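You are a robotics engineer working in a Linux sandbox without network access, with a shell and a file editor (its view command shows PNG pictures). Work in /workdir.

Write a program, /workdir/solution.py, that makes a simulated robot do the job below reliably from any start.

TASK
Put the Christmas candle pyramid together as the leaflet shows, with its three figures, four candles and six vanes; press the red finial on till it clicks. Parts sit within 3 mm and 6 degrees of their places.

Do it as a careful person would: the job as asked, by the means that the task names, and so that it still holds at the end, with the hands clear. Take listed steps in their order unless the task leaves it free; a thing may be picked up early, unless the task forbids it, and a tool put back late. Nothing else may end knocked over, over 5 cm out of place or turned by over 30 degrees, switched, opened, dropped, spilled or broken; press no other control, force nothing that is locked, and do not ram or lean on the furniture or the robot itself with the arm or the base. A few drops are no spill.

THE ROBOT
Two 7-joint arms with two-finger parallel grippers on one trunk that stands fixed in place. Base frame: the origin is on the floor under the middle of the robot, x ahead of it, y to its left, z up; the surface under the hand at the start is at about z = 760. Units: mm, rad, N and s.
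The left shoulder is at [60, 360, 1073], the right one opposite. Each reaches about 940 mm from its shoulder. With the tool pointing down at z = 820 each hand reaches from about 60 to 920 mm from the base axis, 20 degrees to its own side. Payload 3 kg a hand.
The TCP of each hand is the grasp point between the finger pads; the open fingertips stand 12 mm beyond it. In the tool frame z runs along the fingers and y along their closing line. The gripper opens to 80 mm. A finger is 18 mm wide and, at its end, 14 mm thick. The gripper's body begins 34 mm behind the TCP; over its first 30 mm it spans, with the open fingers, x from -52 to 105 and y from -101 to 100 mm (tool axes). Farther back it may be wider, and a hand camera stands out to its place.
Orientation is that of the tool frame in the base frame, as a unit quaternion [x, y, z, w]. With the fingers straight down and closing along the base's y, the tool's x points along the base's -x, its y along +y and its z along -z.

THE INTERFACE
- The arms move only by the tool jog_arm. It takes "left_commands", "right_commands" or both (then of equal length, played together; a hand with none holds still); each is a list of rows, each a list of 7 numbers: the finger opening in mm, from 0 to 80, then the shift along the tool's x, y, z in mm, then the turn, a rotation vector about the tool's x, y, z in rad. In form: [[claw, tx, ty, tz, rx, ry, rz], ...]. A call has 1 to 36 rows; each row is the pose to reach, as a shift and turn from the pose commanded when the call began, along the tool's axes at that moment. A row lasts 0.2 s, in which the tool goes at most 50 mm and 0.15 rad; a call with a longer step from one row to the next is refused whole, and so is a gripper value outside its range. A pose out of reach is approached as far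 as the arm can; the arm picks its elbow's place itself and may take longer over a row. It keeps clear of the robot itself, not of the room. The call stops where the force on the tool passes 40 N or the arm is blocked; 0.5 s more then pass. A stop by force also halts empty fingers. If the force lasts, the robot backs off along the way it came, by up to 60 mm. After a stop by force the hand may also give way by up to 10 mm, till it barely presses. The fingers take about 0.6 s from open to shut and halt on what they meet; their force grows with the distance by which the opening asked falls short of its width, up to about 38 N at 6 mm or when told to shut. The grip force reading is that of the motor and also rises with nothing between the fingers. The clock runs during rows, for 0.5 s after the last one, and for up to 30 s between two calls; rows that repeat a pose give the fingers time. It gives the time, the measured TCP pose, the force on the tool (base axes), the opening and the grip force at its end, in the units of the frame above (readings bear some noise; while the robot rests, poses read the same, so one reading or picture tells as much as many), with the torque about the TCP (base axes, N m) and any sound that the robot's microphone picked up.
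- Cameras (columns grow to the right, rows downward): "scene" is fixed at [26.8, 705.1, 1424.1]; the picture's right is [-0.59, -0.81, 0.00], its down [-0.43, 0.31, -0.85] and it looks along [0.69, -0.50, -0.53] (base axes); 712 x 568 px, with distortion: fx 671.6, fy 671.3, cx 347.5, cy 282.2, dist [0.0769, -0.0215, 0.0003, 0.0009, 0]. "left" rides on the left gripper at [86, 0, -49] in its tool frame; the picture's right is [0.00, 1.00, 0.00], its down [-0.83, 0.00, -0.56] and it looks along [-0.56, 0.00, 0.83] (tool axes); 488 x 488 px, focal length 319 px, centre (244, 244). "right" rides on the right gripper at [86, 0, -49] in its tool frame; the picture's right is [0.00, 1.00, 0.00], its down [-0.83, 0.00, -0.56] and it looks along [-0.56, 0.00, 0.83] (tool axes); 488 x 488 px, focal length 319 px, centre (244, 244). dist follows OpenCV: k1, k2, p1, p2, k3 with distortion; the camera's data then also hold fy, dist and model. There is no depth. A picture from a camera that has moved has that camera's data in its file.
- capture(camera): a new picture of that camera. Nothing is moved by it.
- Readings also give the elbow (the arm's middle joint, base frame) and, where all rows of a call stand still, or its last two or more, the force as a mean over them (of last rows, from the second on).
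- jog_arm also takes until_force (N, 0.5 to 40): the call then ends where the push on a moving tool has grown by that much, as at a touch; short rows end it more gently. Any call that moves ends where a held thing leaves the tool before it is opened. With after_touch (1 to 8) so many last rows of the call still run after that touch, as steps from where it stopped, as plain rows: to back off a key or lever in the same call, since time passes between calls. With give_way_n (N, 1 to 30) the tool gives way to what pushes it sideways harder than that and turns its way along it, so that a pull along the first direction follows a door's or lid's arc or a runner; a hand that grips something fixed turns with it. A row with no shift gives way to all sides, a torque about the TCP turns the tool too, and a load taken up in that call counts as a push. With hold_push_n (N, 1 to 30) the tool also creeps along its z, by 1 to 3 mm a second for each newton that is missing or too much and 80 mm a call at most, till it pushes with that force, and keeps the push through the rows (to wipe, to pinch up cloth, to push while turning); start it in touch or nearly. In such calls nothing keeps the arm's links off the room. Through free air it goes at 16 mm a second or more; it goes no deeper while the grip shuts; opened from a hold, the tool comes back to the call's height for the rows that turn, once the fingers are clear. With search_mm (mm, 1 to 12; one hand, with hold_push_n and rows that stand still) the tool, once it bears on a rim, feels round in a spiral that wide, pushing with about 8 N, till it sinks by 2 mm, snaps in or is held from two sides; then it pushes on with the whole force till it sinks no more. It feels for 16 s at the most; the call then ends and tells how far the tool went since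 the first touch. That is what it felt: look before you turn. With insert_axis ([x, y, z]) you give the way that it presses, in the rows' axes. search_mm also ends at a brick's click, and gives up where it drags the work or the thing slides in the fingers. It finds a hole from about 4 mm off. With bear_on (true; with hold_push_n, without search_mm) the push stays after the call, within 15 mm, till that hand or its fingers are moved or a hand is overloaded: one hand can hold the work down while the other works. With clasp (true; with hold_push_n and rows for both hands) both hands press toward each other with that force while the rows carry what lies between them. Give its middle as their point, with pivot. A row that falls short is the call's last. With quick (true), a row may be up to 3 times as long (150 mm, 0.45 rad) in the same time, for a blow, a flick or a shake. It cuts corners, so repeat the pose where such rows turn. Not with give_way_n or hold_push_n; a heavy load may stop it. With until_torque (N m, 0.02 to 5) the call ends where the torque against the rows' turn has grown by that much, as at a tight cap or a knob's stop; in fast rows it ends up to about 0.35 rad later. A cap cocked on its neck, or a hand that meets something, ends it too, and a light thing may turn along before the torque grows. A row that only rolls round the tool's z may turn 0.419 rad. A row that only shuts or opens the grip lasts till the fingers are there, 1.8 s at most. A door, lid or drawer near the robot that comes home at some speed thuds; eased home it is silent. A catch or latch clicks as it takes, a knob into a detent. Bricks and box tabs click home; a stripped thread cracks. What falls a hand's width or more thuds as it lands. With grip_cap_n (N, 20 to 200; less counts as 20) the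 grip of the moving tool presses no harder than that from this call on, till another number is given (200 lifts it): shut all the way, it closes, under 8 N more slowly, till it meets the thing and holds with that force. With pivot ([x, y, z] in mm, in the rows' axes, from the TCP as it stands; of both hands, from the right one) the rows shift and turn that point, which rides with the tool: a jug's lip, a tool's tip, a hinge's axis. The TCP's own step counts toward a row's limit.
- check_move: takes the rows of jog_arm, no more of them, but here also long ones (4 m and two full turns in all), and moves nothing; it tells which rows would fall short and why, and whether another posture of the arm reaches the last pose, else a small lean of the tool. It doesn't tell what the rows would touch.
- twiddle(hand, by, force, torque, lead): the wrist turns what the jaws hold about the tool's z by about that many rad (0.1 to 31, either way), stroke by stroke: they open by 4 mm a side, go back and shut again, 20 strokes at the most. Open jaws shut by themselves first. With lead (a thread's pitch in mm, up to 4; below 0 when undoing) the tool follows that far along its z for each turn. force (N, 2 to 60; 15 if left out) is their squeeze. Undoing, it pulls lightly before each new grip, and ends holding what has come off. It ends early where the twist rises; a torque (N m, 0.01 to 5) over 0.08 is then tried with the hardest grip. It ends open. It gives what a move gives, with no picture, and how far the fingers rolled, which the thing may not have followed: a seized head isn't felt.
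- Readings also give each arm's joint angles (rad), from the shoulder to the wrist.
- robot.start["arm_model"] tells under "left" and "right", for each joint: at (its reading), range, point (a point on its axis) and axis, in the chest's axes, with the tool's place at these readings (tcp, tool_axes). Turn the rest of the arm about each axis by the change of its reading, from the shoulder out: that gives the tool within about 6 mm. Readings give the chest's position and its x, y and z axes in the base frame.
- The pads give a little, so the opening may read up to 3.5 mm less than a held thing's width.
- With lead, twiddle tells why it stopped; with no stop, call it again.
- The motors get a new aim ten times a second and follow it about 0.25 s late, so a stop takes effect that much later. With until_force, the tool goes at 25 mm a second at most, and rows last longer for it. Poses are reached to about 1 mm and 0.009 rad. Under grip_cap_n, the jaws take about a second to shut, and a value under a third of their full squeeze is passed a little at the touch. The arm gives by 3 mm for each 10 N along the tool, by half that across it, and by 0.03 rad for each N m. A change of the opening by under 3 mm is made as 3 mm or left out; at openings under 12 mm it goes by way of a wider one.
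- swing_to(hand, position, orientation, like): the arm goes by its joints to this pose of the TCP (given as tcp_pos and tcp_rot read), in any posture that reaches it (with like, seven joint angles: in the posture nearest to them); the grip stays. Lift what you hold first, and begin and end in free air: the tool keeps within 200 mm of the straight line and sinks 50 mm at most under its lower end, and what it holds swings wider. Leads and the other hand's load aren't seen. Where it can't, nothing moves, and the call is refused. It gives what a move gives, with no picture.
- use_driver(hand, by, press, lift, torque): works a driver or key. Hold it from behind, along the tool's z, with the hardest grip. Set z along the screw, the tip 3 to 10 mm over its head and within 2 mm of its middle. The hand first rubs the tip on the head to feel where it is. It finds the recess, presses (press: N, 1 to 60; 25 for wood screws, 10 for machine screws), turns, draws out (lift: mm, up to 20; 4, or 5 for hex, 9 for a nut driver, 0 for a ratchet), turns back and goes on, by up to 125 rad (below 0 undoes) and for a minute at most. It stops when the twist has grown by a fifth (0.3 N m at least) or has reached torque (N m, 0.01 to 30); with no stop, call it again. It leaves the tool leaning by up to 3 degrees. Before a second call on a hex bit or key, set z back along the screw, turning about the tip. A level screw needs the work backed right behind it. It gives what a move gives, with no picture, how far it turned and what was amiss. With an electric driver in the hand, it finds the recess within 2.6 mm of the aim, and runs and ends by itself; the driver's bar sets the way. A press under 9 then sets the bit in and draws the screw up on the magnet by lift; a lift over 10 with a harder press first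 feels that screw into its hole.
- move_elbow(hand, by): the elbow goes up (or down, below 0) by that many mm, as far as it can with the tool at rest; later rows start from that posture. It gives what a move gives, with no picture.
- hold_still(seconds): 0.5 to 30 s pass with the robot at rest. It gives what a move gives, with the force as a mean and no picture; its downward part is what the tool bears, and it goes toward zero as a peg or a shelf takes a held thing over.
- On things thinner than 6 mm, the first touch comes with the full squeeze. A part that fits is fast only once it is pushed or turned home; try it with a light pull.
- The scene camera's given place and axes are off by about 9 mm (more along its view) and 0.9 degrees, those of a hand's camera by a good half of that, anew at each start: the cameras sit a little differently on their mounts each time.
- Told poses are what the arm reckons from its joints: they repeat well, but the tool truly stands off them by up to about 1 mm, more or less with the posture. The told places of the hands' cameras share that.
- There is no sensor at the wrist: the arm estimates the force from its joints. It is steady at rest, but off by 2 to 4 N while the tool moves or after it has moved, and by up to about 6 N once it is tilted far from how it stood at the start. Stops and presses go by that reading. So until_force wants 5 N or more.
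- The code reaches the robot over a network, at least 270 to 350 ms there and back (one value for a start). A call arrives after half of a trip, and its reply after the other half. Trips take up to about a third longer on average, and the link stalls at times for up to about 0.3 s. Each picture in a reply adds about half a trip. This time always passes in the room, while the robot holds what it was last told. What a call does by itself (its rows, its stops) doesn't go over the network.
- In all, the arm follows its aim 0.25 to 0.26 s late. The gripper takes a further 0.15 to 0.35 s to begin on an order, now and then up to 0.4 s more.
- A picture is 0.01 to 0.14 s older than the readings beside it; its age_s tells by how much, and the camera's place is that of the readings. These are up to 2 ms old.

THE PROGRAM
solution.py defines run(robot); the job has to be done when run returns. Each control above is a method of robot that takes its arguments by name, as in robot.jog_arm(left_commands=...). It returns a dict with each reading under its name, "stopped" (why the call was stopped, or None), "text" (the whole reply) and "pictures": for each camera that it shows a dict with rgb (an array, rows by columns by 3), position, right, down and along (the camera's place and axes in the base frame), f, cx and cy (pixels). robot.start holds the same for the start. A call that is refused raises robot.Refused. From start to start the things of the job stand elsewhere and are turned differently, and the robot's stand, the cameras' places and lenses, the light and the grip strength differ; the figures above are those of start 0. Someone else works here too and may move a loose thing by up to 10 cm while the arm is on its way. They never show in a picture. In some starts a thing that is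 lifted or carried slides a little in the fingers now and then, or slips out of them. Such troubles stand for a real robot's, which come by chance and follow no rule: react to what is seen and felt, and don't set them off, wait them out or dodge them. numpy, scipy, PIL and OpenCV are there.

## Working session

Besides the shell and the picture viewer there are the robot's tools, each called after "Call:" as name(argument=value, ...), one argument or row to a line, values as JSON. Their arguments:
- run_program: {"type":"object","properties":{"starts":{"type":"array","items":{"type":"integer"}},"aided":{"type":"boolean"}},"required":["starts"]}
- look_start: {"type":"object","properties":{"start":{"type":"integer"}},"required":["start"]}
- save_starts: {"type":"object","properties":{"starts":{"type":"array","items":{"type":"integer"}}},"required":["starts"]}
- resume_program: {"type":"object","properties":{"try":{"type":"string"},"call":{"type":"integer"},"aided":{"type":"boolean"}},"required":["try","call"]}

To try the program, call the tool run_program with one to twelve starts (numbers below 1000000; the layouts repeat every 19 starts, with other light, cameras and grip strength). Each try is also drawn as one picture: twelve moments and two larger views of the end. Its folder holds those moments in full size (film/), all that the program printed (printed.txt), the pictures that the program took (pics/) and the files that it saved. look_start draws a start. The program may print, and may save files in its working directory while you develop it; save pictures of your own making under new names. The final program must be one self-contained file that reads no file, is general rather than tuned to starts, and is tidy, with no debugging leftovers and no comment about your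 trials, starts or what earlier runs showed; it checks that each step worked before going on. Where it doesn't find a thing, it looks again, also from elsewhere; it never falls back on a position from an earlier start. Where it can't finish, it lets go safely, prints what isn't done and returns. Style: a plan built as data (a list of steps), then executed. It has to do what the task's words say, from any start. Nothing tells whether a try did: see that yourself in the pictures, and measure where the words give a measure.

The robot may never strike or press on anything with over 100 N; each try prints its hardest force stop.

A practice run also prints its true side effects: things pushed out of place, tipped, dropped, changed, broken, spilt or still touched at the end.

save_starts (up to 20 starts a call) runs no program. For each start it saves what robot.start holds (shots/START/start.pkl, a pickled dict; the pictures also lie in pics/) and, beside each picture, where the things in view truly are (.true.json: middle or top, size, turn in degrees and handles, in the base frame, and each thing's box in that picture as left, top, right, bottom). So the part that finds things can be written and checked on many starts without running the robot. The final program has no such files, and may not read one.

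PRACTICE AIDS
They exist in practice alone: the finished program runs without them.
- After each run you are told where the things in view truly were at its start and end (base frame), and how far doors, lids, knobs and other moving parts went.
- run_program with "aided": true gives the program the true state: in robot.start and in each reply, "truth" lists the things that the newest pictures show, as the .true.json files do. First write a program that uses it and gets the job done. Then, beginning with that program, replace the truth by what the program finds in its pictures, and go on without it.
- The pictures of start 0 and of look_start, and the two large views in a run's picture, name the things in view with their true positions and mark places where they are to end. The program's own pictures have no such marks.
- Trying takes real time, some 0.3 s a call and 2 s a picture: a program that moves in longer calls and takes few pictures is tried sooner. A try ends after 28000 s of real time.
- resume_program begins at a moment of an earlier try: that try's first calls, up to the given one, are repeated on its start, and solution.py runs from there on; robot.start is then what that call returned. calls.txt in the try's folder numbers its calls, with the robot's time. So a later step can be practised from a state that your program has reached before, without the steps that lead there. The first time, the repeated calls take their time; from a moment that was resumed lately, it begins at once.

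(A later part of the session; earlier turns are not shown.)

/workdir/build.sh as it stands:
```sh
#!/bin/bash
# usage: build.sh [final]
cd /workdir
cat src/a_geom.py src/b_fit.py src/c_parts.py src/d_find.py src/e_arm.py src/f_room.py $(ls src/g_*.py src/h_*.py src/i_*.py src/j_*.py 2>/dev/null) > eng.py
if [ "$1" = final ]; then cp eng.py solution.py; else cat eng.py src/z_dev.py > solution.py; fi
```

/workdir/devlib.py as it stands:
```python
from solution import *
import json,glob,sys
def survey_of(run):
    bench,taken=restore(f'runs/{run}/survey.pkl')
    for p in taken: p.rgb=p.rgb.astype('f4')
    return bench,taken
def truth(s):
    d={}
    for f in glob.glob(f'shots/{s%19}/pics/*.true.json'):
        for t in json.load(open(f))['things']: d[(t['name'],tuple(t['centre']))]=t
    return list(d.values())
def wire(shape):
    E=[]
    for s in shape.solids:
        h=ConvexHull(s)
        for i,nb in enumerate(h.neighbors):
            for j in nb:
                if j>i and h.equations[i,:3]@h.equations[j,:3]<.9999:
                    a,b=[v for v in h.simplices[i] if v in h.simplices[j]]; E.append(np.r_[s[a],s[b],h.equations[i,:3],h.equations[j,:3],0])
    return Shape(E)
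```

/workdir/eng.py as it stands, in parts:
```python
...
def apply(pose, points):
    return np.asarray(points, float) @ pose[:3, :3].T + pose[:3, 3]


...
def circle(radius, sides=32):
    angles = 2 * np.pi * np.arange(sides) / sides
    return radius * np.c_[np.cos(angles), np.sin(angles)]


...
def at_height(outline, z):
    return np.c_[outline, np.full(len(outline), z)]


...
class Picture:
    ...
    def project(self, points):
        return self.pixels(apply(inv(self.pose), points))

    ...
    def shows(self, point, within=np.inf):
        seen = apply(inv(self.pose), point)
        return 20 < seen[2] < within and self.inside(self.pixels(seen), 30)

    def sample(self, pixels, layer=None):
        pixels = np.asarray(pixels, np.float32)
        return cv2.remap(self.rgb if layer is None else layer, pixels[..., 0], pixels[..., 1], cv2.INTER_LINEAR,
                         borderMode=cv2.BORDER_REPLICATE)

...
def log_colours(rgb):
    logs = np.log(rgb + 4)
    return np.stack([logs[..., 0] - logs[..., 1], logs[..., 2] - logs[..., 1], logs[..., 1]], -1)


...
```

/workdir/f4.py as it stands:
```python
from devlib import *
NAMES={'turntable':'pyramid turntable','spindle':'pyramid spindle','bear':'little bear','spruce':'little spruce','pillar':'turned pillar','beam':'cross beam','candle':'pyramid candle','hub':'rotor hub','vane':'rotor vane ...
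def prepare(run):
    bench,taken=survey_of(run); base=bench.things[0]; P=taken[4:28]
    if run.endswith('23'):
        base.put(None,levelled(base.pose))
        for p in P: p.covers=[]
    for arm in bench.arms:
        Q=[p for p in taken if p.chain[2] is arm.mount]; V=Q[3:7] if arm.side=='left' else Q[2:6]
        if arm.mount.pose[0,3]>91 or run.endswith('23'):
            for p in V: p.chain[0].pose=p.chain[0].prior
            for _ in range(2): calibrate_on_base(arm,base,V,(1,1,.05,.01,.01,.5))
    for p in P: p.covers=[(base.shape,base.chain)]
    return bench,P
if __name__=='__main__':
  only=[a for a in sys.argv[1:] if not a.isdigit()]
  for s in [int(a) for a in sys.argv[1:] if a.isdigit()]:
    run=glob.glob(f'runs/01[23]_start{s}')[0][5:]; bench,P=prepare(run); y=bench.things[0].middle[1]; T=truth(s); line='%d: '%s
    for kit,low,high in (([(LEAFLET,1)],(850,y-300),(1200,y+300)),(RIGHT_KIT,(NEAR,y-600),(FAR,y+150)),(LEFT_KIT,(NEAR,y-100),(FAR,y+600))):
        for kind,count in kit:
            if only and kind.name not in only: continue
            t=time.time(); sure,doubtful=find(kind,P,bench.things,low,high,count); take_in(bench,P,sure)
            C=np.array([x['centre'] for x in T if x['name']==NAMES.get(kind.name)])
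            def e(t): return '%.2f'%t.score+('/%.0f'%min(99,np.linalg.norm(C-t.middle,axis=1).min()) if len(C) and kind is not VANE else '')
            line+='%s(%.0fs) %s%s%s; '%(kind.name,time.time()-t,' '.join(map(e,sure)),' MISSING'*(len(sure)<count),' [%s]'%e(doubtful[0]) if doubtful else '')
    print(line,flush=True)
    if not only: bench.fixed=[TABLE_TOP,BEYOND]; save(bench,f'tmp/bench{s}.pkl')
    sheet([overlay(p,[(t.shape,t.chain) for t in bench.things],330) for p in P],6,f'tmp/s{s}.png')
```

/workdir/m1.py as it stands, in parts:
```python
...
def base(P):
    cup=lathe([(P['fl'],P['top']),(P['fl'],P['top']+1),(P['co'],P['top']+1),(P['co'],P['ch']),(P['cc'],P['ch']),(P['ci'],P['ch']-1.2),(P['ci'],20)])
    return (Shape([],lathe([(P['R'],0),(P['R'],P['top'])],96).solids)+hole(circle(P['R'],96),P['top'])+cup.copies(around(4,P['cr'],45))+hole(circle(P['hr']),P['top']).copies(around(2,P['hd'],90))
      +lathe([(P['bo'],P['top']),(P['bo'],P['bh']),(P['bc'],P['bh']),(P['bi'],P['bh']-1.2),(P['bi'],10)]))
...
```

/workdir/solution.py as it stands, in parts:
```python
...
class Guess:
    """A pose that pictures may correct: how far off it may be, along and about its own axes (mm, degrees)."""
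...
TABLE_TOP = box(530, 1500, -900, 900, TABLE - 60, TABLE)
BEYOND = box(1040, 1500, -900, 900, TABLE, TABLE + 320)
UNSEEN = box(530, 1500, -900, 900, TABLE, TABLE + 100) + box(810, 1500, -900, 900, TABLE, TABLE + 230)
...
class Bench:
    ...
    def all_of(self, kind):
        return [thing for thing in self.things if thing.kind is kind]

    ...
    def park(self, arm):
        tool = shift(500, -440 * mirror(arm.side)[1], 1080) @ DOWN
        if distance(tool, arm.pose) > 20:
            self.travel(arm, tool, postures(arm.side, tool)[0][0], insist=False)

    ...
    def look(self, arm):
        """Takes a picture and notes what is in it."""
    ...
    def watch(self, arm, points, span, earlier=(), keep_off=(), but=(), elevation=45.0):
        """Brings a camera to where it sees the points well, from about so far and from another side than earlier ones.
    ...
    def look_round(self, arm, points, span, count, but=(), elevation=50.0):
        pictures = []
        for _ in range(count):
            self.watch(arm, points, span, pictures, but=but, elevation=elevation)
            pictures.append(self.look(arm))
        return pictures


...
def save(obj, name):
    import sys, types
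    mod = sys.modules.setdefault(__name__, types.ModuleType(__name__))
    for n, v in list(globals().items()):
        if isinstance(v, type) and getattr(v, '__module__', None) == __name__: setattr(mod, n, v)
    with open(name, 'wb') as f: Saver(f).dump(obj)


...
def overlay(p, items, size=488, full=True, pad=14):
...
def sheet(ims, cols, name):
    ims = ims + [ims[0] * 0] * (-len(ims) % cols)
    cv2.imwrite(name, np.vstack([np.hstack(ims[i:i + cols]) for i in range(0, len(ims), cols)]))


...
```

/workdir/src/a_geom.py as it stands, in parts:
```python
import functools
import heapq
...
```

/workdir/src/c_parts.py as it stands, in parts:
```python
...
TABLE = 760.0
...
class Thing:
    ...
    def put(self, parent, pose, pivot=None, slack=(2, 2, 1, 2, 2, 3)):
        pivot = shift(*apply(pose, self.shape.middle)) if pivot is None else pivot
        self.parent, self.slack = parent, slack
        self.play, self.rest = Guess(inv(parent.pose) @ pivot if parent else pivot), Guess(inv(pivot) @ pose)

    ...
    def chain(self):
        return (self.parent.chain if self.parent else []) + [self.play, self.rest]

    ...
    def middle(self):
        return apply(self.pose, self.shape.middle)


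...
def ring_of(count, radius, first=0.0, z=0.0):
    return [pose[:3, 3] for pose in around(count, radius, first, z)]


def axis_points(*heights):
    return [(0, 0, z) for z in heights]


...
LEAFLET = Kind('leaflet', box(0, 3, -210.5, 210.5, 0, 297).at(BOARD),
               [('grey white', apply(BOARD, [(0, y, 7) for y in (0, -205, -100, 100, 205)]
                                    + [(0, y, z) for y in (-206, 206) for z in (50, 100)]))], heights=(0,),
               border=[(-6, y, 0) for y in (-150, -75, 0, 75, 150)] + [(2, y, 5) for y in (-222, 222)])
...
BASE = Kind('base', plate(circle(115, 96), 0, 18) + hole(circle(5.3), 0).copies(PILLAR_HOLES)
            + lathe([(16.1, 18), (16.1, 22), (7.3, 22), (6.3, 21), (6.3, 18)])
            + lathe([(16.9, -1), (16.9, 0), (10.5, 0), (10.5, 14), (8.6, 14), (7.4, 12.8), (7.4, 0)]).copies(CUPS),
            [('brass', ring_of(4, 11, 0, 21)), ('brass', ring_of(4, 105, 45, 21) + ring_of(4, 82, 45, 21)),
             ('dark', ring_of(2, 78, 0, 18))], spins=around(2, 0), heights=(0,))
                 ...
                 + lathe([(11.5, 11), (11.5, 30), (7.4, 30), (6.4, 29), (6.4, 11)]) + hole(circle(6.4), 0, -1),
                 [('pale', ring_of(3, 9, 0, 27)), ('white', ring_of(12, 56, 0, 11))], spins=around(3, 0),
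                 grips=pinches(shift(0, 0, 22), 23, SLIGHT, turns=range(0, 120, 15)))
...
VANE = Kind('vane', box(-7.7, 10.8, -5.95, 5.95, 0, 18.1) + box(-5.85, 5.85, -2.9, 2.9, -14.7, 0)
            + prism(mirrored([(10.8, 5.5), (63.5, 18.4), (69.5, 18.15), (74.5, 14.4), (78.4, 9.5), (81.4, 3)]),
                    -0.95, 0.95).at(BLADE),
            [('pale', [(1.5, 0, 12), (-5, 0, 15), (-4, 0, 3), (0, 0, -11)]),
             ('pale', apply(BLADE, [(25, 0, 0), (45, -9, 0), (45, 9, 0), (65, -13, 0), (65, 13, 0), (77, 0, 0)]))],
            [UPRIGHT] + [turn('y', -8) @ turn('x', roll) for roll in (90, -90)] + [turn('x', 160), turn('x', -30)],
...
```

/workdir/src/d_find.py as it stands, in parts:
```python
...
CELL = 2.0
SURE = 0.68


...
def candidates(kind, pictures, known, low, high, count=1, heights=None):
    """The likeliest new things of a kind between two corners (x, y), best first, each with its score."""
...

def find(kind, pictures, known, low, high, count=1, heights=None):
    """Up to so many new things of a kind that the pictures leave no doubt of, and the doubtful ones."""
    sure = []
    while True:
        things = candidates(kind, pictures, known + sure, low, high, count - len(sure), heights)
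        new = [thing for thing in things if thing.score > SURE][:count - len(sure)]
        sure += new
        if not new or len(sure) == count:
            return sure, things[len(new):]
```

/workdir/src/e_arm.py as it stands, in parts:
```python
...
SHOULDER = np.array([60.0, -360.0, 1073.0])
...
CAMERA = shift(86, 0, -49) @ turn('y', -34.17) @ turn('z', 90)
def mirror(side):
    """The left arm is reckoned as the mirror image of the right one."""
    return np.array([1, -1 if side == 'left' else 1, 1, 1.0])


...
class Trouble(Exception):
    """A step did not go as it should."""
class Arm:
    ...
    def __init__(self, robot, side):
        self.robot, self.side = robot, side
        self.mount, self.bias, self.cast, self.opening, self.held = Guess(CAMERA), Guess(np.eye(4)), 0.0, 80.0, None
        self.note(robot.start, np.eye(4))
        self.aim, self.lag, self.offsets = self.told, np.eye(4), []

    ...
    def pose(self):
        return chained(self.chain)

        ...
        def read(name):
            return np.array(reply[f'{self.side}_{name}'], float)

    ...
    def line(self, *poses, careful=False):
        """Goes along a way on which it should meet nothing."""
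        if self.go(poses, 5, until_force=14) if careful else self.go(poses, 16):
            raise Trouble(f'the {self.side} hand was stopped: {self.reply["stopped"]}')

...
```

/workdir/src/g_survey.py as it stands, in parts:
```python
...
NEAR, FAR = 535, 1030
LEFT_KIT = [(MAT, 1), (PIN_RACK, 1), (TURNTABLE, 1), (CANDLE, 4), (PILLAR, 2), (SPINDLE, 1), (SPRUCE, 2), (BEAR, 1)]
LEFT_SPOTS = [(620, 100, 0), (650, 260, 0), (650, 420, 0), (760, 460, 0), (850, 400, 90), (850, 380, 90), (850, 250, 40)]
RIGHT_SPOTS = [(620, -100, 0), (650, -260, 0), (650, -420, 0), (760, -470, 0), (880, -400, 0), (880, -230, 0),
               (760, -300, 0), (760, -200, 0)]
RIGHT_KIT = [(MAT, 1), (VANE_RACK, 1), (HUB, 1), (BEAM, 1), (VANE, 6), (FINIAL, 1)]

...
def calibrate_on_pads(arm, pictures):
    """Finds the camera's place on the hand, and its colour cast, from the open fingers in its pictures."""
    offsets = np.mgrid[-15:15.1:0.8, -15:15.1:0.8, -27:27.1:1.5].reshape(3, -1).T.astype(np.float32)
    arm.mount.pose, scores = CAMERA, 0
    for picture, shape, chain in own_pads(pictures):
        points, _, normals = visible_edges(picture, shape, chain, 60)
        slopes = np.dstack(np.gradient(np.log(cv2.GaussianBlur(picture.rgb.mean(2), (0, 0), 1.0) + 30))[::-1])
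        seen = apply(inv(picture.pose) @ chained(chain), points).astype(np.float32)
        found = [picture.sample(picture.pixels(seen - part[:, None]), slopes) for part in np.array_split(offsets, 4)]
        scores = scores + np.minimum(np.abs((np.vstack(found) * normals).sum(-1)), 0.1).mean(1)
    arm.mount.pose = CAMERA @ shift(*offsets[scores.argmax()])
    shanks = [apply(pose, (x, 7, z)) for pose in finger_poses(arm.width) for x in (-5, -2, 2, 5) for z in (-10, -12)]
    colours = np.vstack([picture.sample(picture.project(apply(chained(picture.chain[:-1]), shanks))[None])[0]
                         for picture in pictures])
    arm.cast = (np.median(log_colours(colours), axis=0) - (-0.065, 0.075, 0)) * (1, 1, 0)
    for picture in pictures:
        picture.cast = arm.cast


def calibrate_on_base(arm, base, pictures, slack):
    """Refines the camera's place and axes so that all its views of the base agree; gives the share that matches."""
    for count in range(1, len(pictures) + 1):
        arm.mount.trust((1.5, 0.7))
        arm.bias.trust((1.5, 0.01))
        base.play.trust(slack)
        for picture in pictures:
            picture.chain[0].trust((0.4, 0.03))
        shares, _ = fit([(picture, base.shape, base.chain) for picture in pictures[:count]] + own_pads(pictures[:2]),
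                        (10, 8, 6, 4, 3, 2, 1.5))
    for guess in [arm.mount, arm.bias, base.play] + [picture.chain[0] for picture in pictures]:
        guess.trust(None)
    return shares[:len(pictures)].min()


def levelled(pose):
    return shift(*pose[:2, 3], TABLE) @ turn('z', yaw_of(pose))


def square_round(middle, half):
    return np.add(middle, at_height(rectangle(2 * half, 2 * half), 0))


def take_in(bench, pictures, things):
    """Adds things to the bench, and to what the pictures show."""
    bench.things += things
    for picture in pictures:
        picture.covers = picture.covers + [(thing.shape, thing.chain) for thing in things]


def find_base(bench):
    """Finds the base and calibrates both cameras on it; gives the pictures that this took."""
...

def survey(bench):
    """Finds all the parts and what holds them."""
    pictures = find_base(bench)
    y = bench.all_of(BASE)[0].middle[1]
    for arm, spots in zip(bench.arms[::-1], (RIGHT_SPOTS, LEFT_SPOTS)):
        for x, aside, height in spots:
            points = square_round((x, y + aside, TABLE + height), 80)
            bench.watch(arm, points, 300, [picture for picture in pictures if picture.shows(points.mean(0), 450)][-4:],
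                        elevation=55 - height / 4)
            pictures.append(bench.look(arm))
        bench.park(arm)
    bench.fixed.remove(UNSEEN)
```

View /workdir/tmp/a.png

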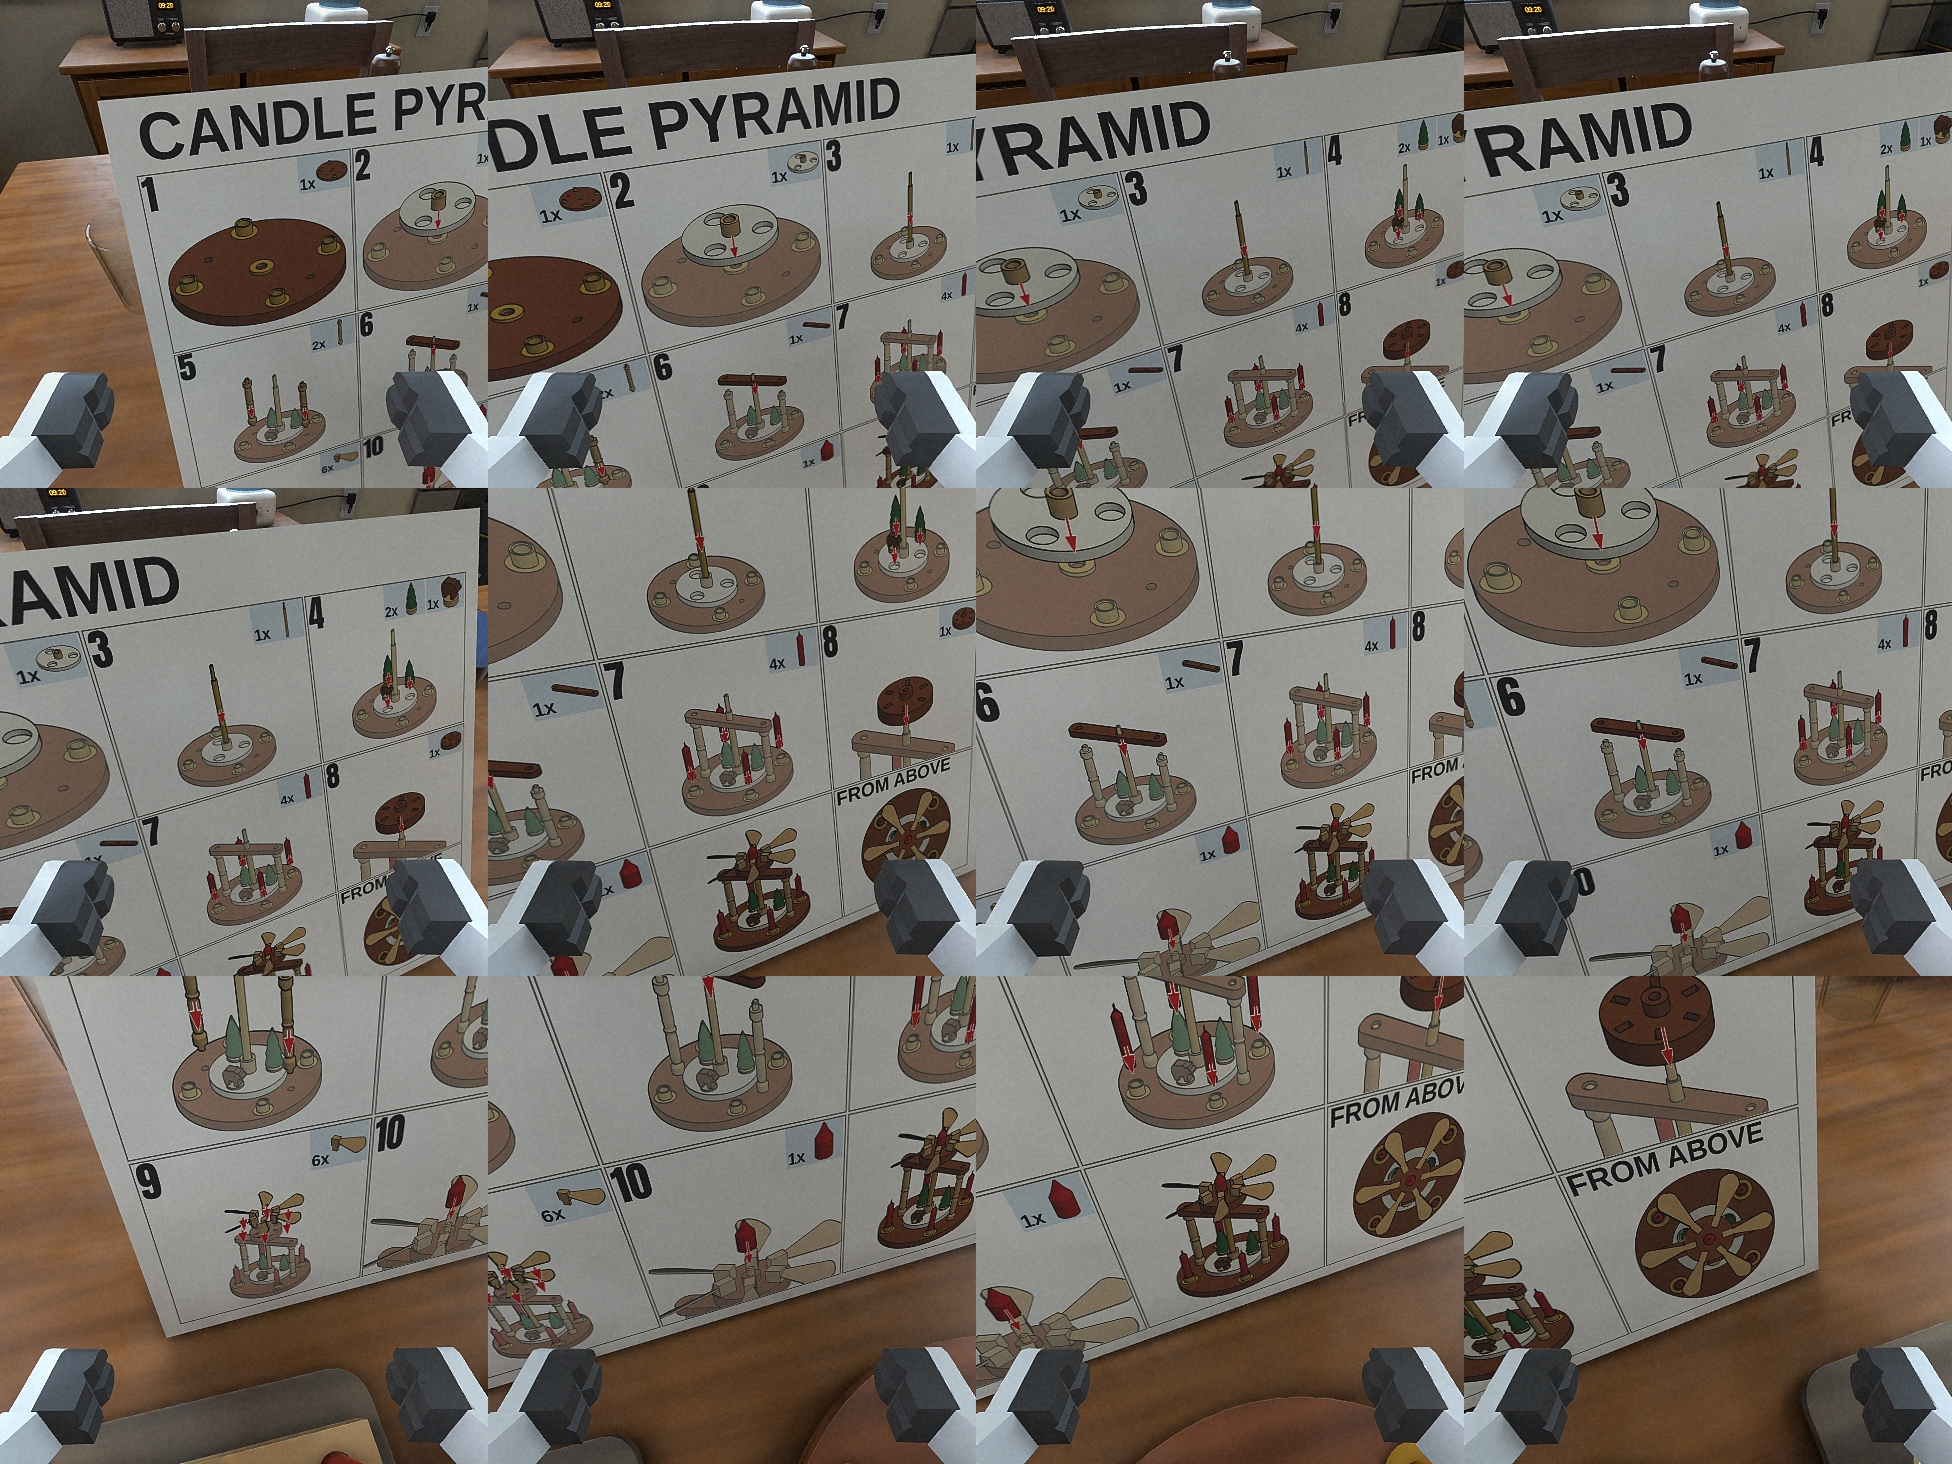

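```bash
cd /workdir && ./build.sh && cat > c7.py <<'E'
from f4 import *
for s in (37,25,34,22,20,27,23):
    run=glob.glob(f'runs/01[23]_start{s}')[0][5:]; bench,P=prepare(run); T=truth(s)
    tt=[x for x in T if x['name']=='pyramid turntable'][0]; c=np.array(tt['centre']); c[2]=tt['foot_top_z'][0]+11
    out=[]
    for p in P:
        if p.shows(c,400):
            W=p.sample(p.project(c+at_height(circle(56,12),0))[None])[0]; M=p.sample(p.project(c+at_height(circle(70,12),-11))[None])[0]; B=p.sample(p.project(c+at_height(circle(9,6),19))[None])[0]
            out.append(np.r_[np.median(log_colours(W)-p.cast,0),np.median(log_colours(M)-p.cast,0),np.median(log_colours(B)-p.cast,0)])
    print(s,bench.arms[0].cast,bench.arms[1].cast); print(np.array(out)[:3])
E
python c7.py
```

```text
37 [ 0.07 -0.08  0.  ] [-0.03  0.01  0.  ]
[[-0.06  0.08  5.55  0.01  0.03  4.83 -0.06 -0.09  5.55]
 [-0.07  0.08  5.56 -0.02  0.06  4.85 -0.05 -0.04  5.52]
 [ 0.    0.03  5.42  0.07 -0.01  4.62  0.11 -0.12  5.26]]
25 [0.03 0.   0.  ] [-0.02 -0.02  0.  ]
[[-0.03  0.03  5.32  0.07 -0.05  4.26  0.12 -0.22  5.06]
 [-0.04  0.04  5.35  0.04 -0.02  4.43 -0.02  0.05  3.88]
 [-0.    0.02  5.34  0.06 -0.03  4.54  0.11 -0.12  5.15]]
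34 [ 0.01 -0.01  0.  ] [-0.05  0.02  0.  ]
[[-0.05  0.04  5.43  0.02 -0.02  4.5   0.07 -0.12  5.25]
 [ 0.01  0.01  5.41  0.06 -0.01  4.62  0.13 -0.15  5.1 ]
 [-0.04  0.03  5.51 -0.03  0.01  4.61 -0.    0.03  3.74]]
22 [ 0.03 -0.02  0.  ] [-0.03  0.01  0.  ]
[[-0.03  0.03  5.37  0.07 -0.06  4.31  0.11 -0.19  5.16]
 [-0.04  0.04  5.44  0.04 -0.01  4.49  0.07 -0.12  5.3 ]
 [-0.01  0.03  5.41  0.06 -0.    4.61  0.1  -0.12  5.23]]
20 [ 0.01 -0.03  0.  ] [-0.04  0.01  0.  ]
[[-0.04  0.05  5.47  0.04 -0.02  4.49  0.1  -0.17  5.24]
 [-0.01  0.03  5.35  0.07 -0.01  4.45  0.1  -0.13  5.15]
 [-0.04  0.05  5.46 -0.01  0.05  4.71  0.08 -0.13  5.26]]
27 [ 0.01 -0.01  0.  ] [-0.04 -0.01  0.  ]
[[-0.03  0.05  5.46  0.04  0.    4.57  0.    0.04  4.04]
 [-0.02  0.01  5.55  0.06 -0.04  4.58  0.13 -0.2   5.34]
 [-0.01  0.01  5.55  0.06 -0.02  4.75  0.08 -0.12  5.38]]
23 [-0.01 -0.02  0.  ] [-0.04  0.01  0.  ]
[[-0.04  0.06  5.44  0.05 -0.01  4.45  0.11 -0.17  5.2 ]
 [-0.04  0.07  5.4   0.03  0.02  4.51 -0.04  0.07  3.94]
 [-0.    0.03  5.38  0.06  0.    4.53  0.1  -0.12  5.18]]
```

View /workdir/tmp/s37.png

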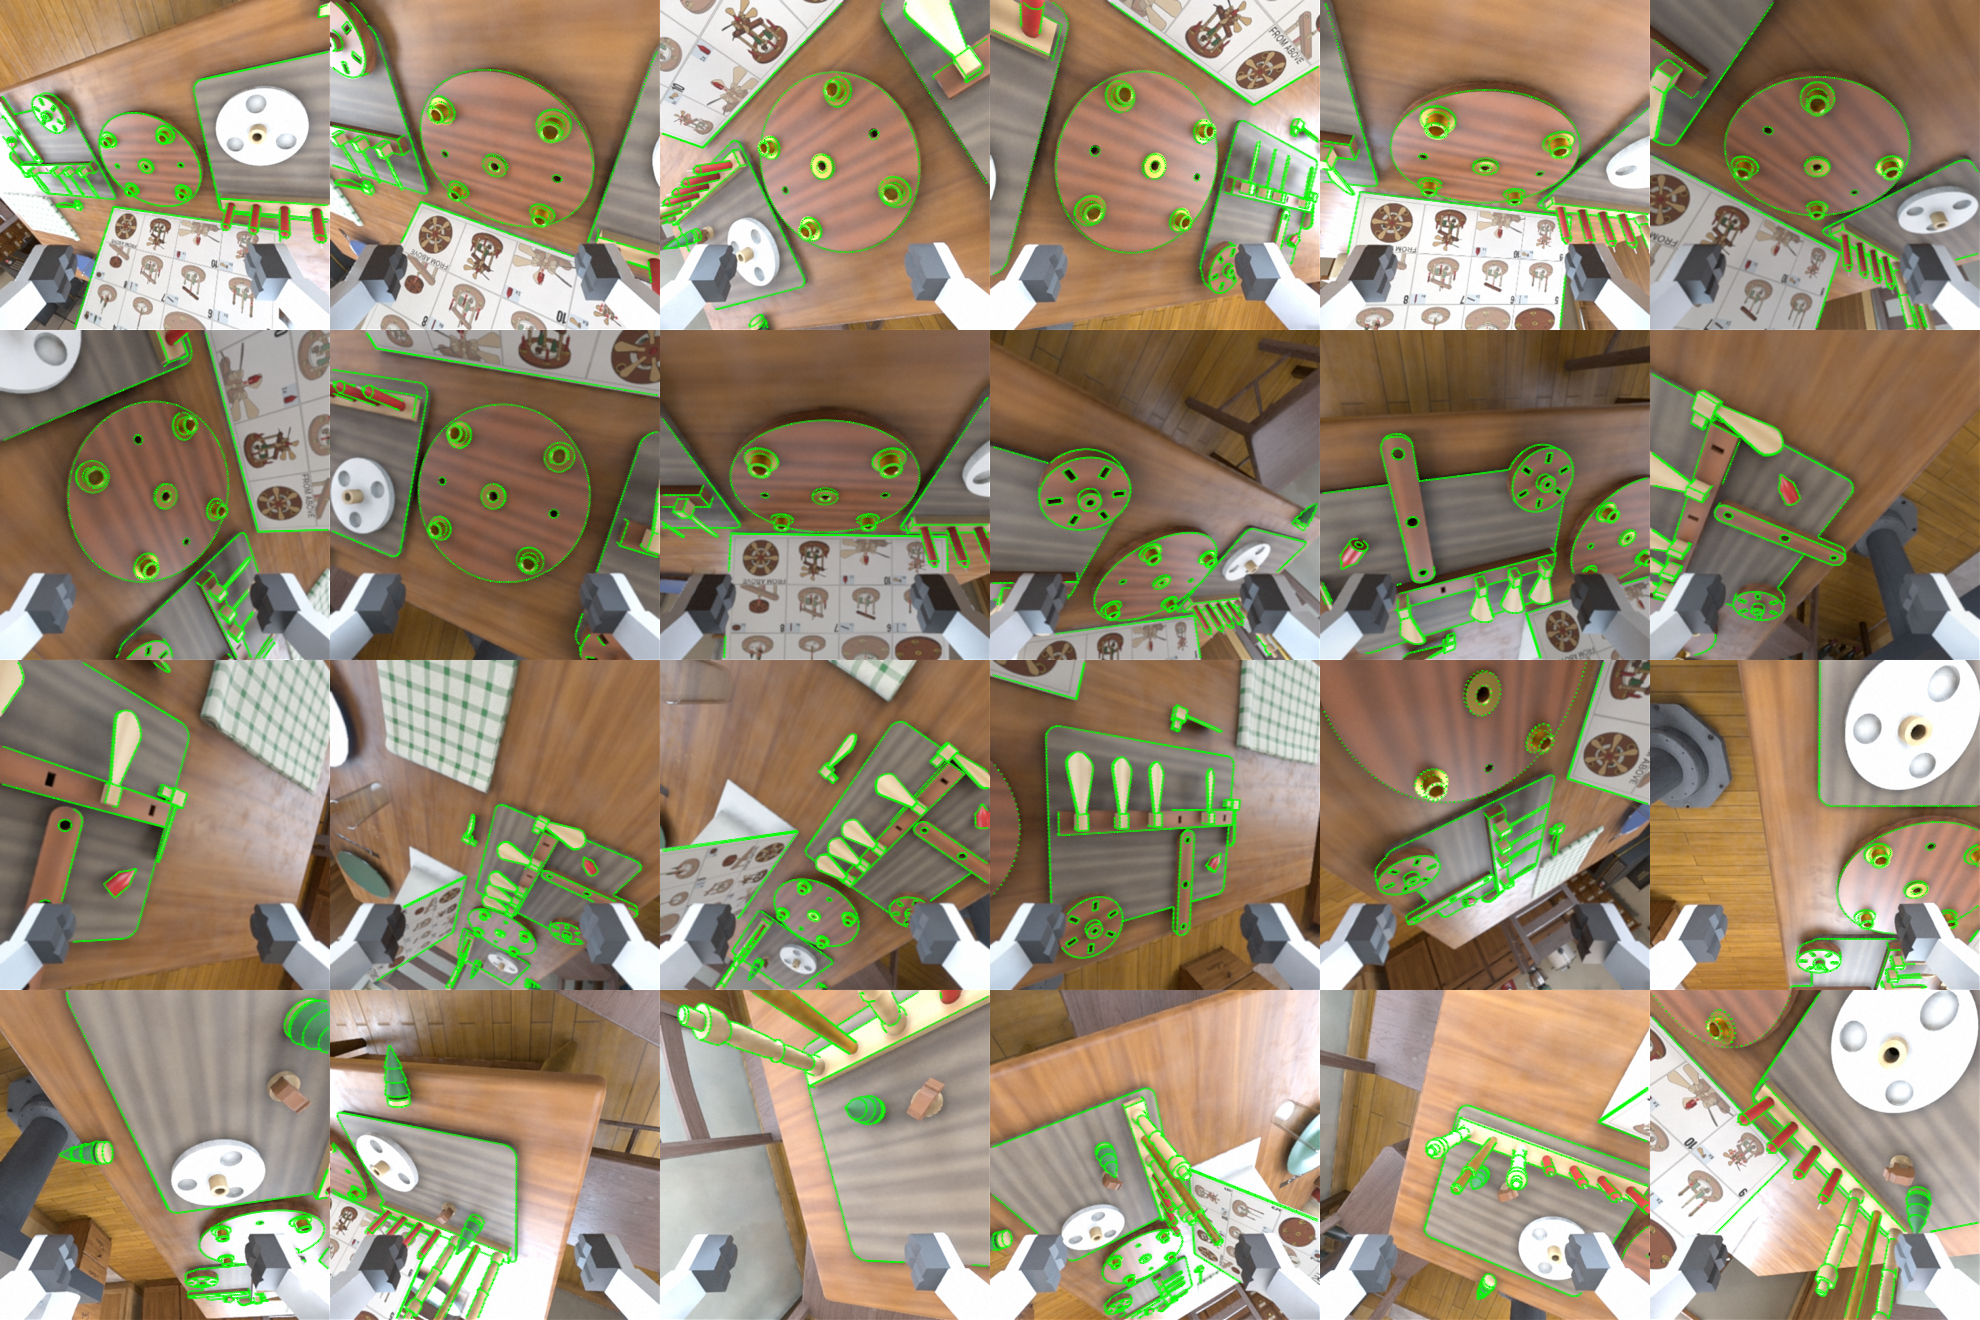

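```bash
cd /workdir && cat > c7.py <<'E'
from f4 import *
for s in (37,25,34,22,20,27,23):
    run=glob.glob(f'runs/01[23]_start{s}')[0][5:]; bench,P=prepare(run); T=truth(s); base=bench.things[0]
    for arm,V in zip(bench.arms,(P[1:5],P[5:9])):
        pts=apply(base.pose,np.vstack([at_height(circle(r,24),18) for r in (30,45,60)]))
        C=np.array([np.median(log_colours(p.sample(p.project(pts)[None])[0]),0) for p in V])
        print(s,arm.side[0],np.median(C,0),np.median(C,0)-arm.cast,C[:,2],end=' | ')
    tt=[x for x in T if x['name']=='little bear'][0]; c=np.array(tt['centre']); c[2]=tt['foot_top_z'][0]+26
    B=[log_colours(p.sample(p.project(c[None])[None])[0])[0]-p.cast for p in P if p.shows(c,400)]
    print('\n   bear',np.median(B,0), np.array(B)[:,2])
E
python c7.py
```

```text
37 l [ 0.38 -0.2   4.81] [ 0.31 -0.12  4.81] [4.69 4.83 4.84 4.78] | 37 r [ 0.43 -0.24  4.35] [ 0.45 -0.25  4.35] [4.42 4.38 4.32 4.31] | 
   bear [ 0.24 -0.12  4.92] [4.85 4.96 4.95 4.89 4.87 5.  ]
25 l [ 0.47 -0.26  4.2 ] [ 0.43 -0.27  4.2 ] [4.25 4.36 4.15 4.15] | 25 r [ 0.43 -0.27  4.31] [ 0.45 -0.26  4.31] [4.36 4.31 4.25 4.31] | 
   bear [ 0.33 -0.24  4.33] [4.28 3.73 4.25 4.5  4.37 4.59]
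34 l [ 0.38 -0.21  4.46] [ 0.37 -0.2   4.46] [4.34 4.48 4.48 4.44] | 34 r [ 0.37 -0.18  4.38] [ 0.42 -0.2   4.38] [4.37 4.37 4.4  4.43] | 
   bear [ 0.32 -0.21  4.28] [3.84 4.32 4.43 4.24]
22 l [ 0.43 -0.27  4.38] [ 0.41 -0.25  4.38] [4.36 4.48 4.36 4.4 ] | 22 r [ 0.4  -0.22  4.36] [ 0.43 -0.23  4.36] [4.39 4.35 4.29 4.37] | 
   bear [ 0.35 -0.29  4.43] [4.43 4.79 4.33]
20 l [ 0.41 -0.25  4.38] [ 0.4  -0.22  4.38] [4.43 4.35 4.42 4.25] | 20 r [ 0.38 -0.2   4.37] [ 0.41 -0.2   4.37] [4.3  4.57 4.42 4.31] | 
   bear [ 0.29 -0.15  4.55] [4.8  4.56 4.54 4.51]
27 l [ 0.42 -0.22  4.53] [ 0.41 -0.21  4.53] [4.53 4.53 4.42 4.53] | 27 r [ 0.38 -0.15  4.39] [ 0.41 -0.14  4.39] [4.36 4.36 4.41 5.02] | 
   bear [ 0.14 -0.29  4.63] [4.51 4.75]
23 l [ 0.37 -0.2   4.42] [ 0.38 -0.19  4.42] [4.36 4.48 4.49 4.34] | 23 r [ 0.4  -0.23  4.4 ] [ 0.44 -0.24  4.4 ] [4.4  4.39 4.43 4.41] | 
   bear [ 0.3  -0.16  4.51] [4.4  4.48 4.73 4.51 4.6  4.24 5.44]
```

```bash
cd /workdir && python - <<'E'
import re
p='src/c_parts.py'; s=open(p).read()
s=s.replace("[('pale', ring_of(3, 9, 0, 27)), ('white', ring_of(12, 56, 0, 11))]","[('dark', axis_points(29)), ('white', ring_of(12, 56, 0, 11))]")
open(p,'w').write(s)
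p='src/d_find.py'; s=open(p).read()
i=s.index("def find(kind")
s=s[:i].rstrip()+"\n"
s=s.replace("SURE = 0.68\n","SURE, LIKELY, DOUBTFUL = 0.7, 0.55, 0.35\n")
open(p,'w').write(s)
p='src/g_survey.py'; s=open(p).read()
s=s.replace('''    return shares[:len(pictures)].min()
''','''    spots = apply(base.pose, ring_of(24, 35, 0, 18) + ring_of(24, 60, 0, 18))
    wood = np.median([log_colours(picture.sample(picture.project(spots)[None])) for picture in pictures], axis=(0, 1, 2))
    arm.cast += (wood - (0.415, -0.22, 4.38) - arm.cast) * (0.5, 0.5, 0.8)
    return shares[:len(pictures)].min()
''')
s=s.replace('''    arm.cast = (np.median(log_colours(colours), axis=0) - (-0.065, 0.075, 0)) * (1, 1, 0)
    for picture in pictures:
        picture.cast = arm.cast
''','''    arm.cast[:2] = np.median(log_colours(colours), axis=0)[:2] - (-0.065, 0.075)
''')
i=s.index("def survey(bench)")
s=s[:i]+'''def look_closer(bench, point, half=40, span=200, count=2):
    """Pictures of a place, by the arm that is nearer to it if that one can get there."""
    arms = sorted(bench.arms, key=lambda arm: (bool(arm.held), np.linalg.norm(point - SHOULDER * mirror(arm.side)[:3])))
    for arm in arms:
        with contextlib.suppress(Trouble):
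            return bench.look_round(arm, square_round(point, half), span, count)
    return []


def sweep(bench, pictures, arm, spots):
    """Looks at each of the spots, from where it has not been seen yet."""
    for spot in spots:
        with contextlib.suppress(Trouble):
            earlier = [picture for picture in pictures if picture.shows(spot, 450)]
            bench.watch(arm, square_round(spot, 80), 300, earlier[-4:], elevation=55 - (spot[2] - TABLE) / 4)
            pictures.append(bench.look(arm))
    bench.park(arm)


def seek(bench, pictures, kind, count, low, high, heights=None):
    """Adds so many things of a kind between two corners to the bench.

    It looks closer at what is doubtful, and all over the table again for what is missing."""
    found, inspected, sweeps = [], [np.zeros(3)], 0
    while len(found) < count:
        things = candidates(kind, pictures, bench.things, low, high, count - len(found), heights)
        bar = max([SURE] + [thing.score + 0.05 for thing in things[count - len(found):]])
        fresh = [thing for thing in things if np.linalg.norm(inspected - thing.middle, axis=1).min() > 30]
        sure = [thing for thing in things[:count - len(found)] if thing.score > (bar if thing in fresh else LIKELY)]
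        doubtful = [thing for thing in fresh if thing.score > DOUBTFUL][:2]
        take_in(bench, pictures, sure)
        found += sure
        if sure:
            continue
        if doubtful and len(inspected) < 5 * (sweeps + 1):
            for thing in doubtful:
                pictures += look_closer(bench, thing.middle, thing.shape.radius, max(200, 2 * thing.shape.radius))
                inspected.append(thing.middle)
        elif sweeps < 2:
            low, high, sweeps = np.minimum(low, (NEAR, -650)), np.maximum(high, (FAR, 750)), sweeps + 1
            for arm in bench.arms:
                sweep(bench, pictures, arm, np.array(WHOLE_HALF) * mirror(arm.side)[:3])
        else:
            raise Trouble(f'a {kind.name} was not found')
    return found


def survey(bench):
    """Finds all the parts and what holds them."""
    pictures = find_base(bench)
    y = bench.all_of(BASE)[0].middle[1]
    for arm, spots in zip(bench.arms[::-1], (RIGHT_SPOTS, LEFT_SPOTS)):
        sweep(bench, pictures, arm, np.add(spots, (0, y, TABLE)))
    for kit, low, high in (([(LEAFLET, 1)], (850, y - 300), (1200, y + 300)), (RIGHT_KIT, (NEAR, y - 600), (FAR, y + 150)),
                           (LEFT_KIT, (NEAR, y - 100), (FAR, y + 600))):
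        for kind, count in kit:
            seek(bench, pictures, kind, count, low, high)
    bench.fixed.remove(UNSEEN)
'''
s=s.replace("RIGHT_KIT = [","WHOLE_HALF = [(x, y, TABLE) for x, y in ((630, -60), (630, -280), (630, -500), (850, -500), (850, -300), (850, -120))]\nRIGHT_KIT = [")
open(p,'w').write(s)
p='src/a_geom.py'; s=open(p).read()
s=s.replace("import functools","import contextlib\nimport functools"); open(p,'w').write(s)
p='src/e_arm.py'; s=open(p).read()
s=s.replace("self.mount, self.bias, self.cast, self.opening, self.held = Guess(CAMERA), Guess(np.eye(4)), 0.0, 80.0, None","self.mount, self.bias, self.cast = Guess(CAMERA), Guess(np.eye(4)), np.zeros(3)\n        self.opening, self.held = 80.0, None")
open(p,'w').write(s)
p='src/d_find.py'; s=open(p).read()
open('f4.py','w').write('''from devlib import *
import solution
NAMES={'turntable':'pyramid turntable','spindle':'pyramid spindle','bear':'little bear','spruce':'little spruce','pillar':'turned pillar','beam':'cross beam','candle':'pyramid candle','hub':'rotor hub','vane':'rotor vane'}
def prepare(run):
    bench,taken=survey_of(run); base=bench.things[0]; P=taken[4:28]
    if run.endswith('23'):
        base.put(None,levelled(base.pose))
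    for p in P: p.covers=[]
    for arm in bench.arms:
        Q=[p for p in taken if p.chain[2] is arm.mount]; V=Q[3:7] if arm.side=='left' else Q[2:6]
        for p in V: p.chain[0].pose=p.chain[0].prior
        c=arm.cast.copy()
        for _ in range(2 if arm.mount.pose[0,3]>91 or run.endswith('23') else 1): arm.cast=c.copy(); calibrate_on_base(arm,base,V,(1,1,.05,.01,.01,.5))
        for p in Q: p.cast=arm.cast
    for p in P: p.covers=[(base.shape,base.chain)]
    return bench,P
if __name__=='__main__':
  only=[a for a in sys.argv[1:] if not a.isdigit()]
  for s in [int(a) for a in sys.argv[1:] if a.isdigit()]:
    run=glob.glob(f'runs/01[23]_start{s}')[0][5:]; bench,P=prepare(run); y=bench.things[0].middle[1]; T=truth(s); line=['%d: '%s]
    solution.look_closer=lambda *a:line.append('CLOSER ') or []; solution.sweep=lambda *a:line.append('SWEEP ')
    for kit,low,high in (([(LEAFLET,1)],(850,y-300),(1200,y+300)),(RIGHT_KIT,(NEAR,y-600),(FAR,y+150)),(LEFT_KIT,(NEAR,y-100),(FAR,y+600))):
        for kind,count in kit:
            if only and kind.name not in only: continue
            t=time.time()
            try: sure=seek(bench,P,kind,count,low,high)
            except Trouble as e: sure=[]; line.append(str(e))
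            C=np.array([x['centre'] for x in T if x['name']==NAMES.get(kind.name)])
            def e(t): return '%.2f'%t.score+('/%.0f'%min(99,np.linalg.norm(C-t.middle,axis=1).min()) if len(C) and kind is not VANE else '')
            line.append('%s(%.0fs) %s; '%(kind.name,time.time()-t,' '.join(map(e,sure))))
    print(''.join(line),flush=True)
    if not only: bench.fixed=[TABLE_TOP,BEYOND]; save(bench,f'tmp/bench{s}.pkl')
    sheet([overlay(p,[(t.shape,t.chain) for t in bench.things],330) for p in P],6,f'tmp/s{s}.png')
''')
E
./build.sh; export OMP_NUM_THREADS=1; (python f4.py 37 25 34 22 > tmp/o1.txt 2>&1 &) ; python f4.py 23 27 20 > tmp/o2.txt 2>&1; sleep 60; cat tmp/o1.txt tmp/o2.txt
```

```text
37: leaflet(6s) 0.83; mat(2s) 0.75; vane rack(2s) 0.74; hub(2s) 0.82/2; beam(2s) 0.94/2; vane(11s) 0.95 0.93 0.91 0.90 0.89 0.88; finial(2s) 1.06; mat(2s) 0.93; pin rack(2s) 0.76; turntable(2s) 0.94/0; candle(4s) 0.97/3 0.94/3 0.90/5 0.89/5; CLOSER pillar(11s) 0.87/0 0.68/0; spindle(5s) 0.99/1; spruce(4s) 0.97/1 0.91/1; bear(5s) 0.78/1; 
25: leaflet(7s) 1.13; CLOSER mat(4s) 0.64; vane rack(2s) 0.77; hub(2s) 0.88/1; beam(2s) 0.88/2; vane(11s) 1.02 1.01 0.95 0.94 0.93 0.85; finial(2s) 0.99; mat(2s) 1.08; pin rack(2s) 0.84; turntable(2s) 1.23/0; candle(4s) 1.05/5 1.00/3 0.98/4 0.88/5; pillar(5s) 1.08/1 1.04/1; spindle(6s) 1.21/0; spruce(4s) 1.04/1 0.99/2; bear(5s) 0.90/1; 
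34: leaflet(6s) 1.01; mat(2s) 0.87; vane rack(2s) 0.90; hub(2s) 0.98/2; beam(3s) 0.97/1; vane(11s) 1.11 1.08 1.05 1.04 1.03 1.02; finial(2s) 1.05; mat(2s) 0.92; pin rack(2s) 0.86; turntable(2s) 1.10/1; CLOSER CLOSER candle(11s) 0.90/5 0.86/4 0.82/37 0.82/4; pillar(5s) 0.89/1 0.83/1; spindle(5s) 1.06/1; spruce(3s) 1.02/2 0.82/1; bear(5s) 0.77/1; 
23: leaflet(6s) 1.02; mat(2s) 0.99; vane rack(2s) 0.79; hub(2s) 1.03/1; beam(2s) 1.06/1; vane(11s) 1.10 1.07 1.05 1.04 1.04 1.02; finial(2s) 0.73; mat(3s) 0.96; pin rack(2s) 0.72; turntable(2s) 1.13/1; candle(4s) 1.03/4 0.90/5 0.88/5 0.84/4; pillar(5s) 0.97/2 0.85/2; spindle(6s) 1.09/1; spruce(4s) 0.85/1 0.85/1; bear(5s) 0.86/1; 
27: leaflet(8s) 1.04; mat(2s) 0.87; vane rack(2s) 0.83; hub(2s) 0.88/1; beam(2s) 1.06/1; vane(11s) 1.05 1.05 0.99 0.97 0.90 0.85; finial(2s) 0.72; mat(2s) 0.91; pin rack(2s) 0.81; turntable(2s) 0.99/1; candle(4s) 0.89/4 0.89/2 0.88/3 0.84/4; pillar(5s) 0.92/2 0.71/2; spindle(5s) 0.95/2; spruce(4s) 0.89/2 0.89/1; bear(5s) 0.82/1; 
20: leaflet(7s) 0.98; mat(2s) 0.77; vane rack(2s) 0.77; hub(2s) 1.01/1; beam(2s) 0.97/1; vane(10s) 1.02 0.99 0.95 0.95 0.94 0.89; finial(2s) 0.98; mat(2s) 0.90; pin rack(2s) 0.83; turntable(2s) 1.10/0; candle(4s) 0.90/4 0.88/3 0.87/4 0.87/4; pillar(5s) 0.89/1 0.74/1; spindle(5s) 1.03/1; spruce(4s) 0.85/2 0.82/1; bear(5s) 0.79/1; 
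```

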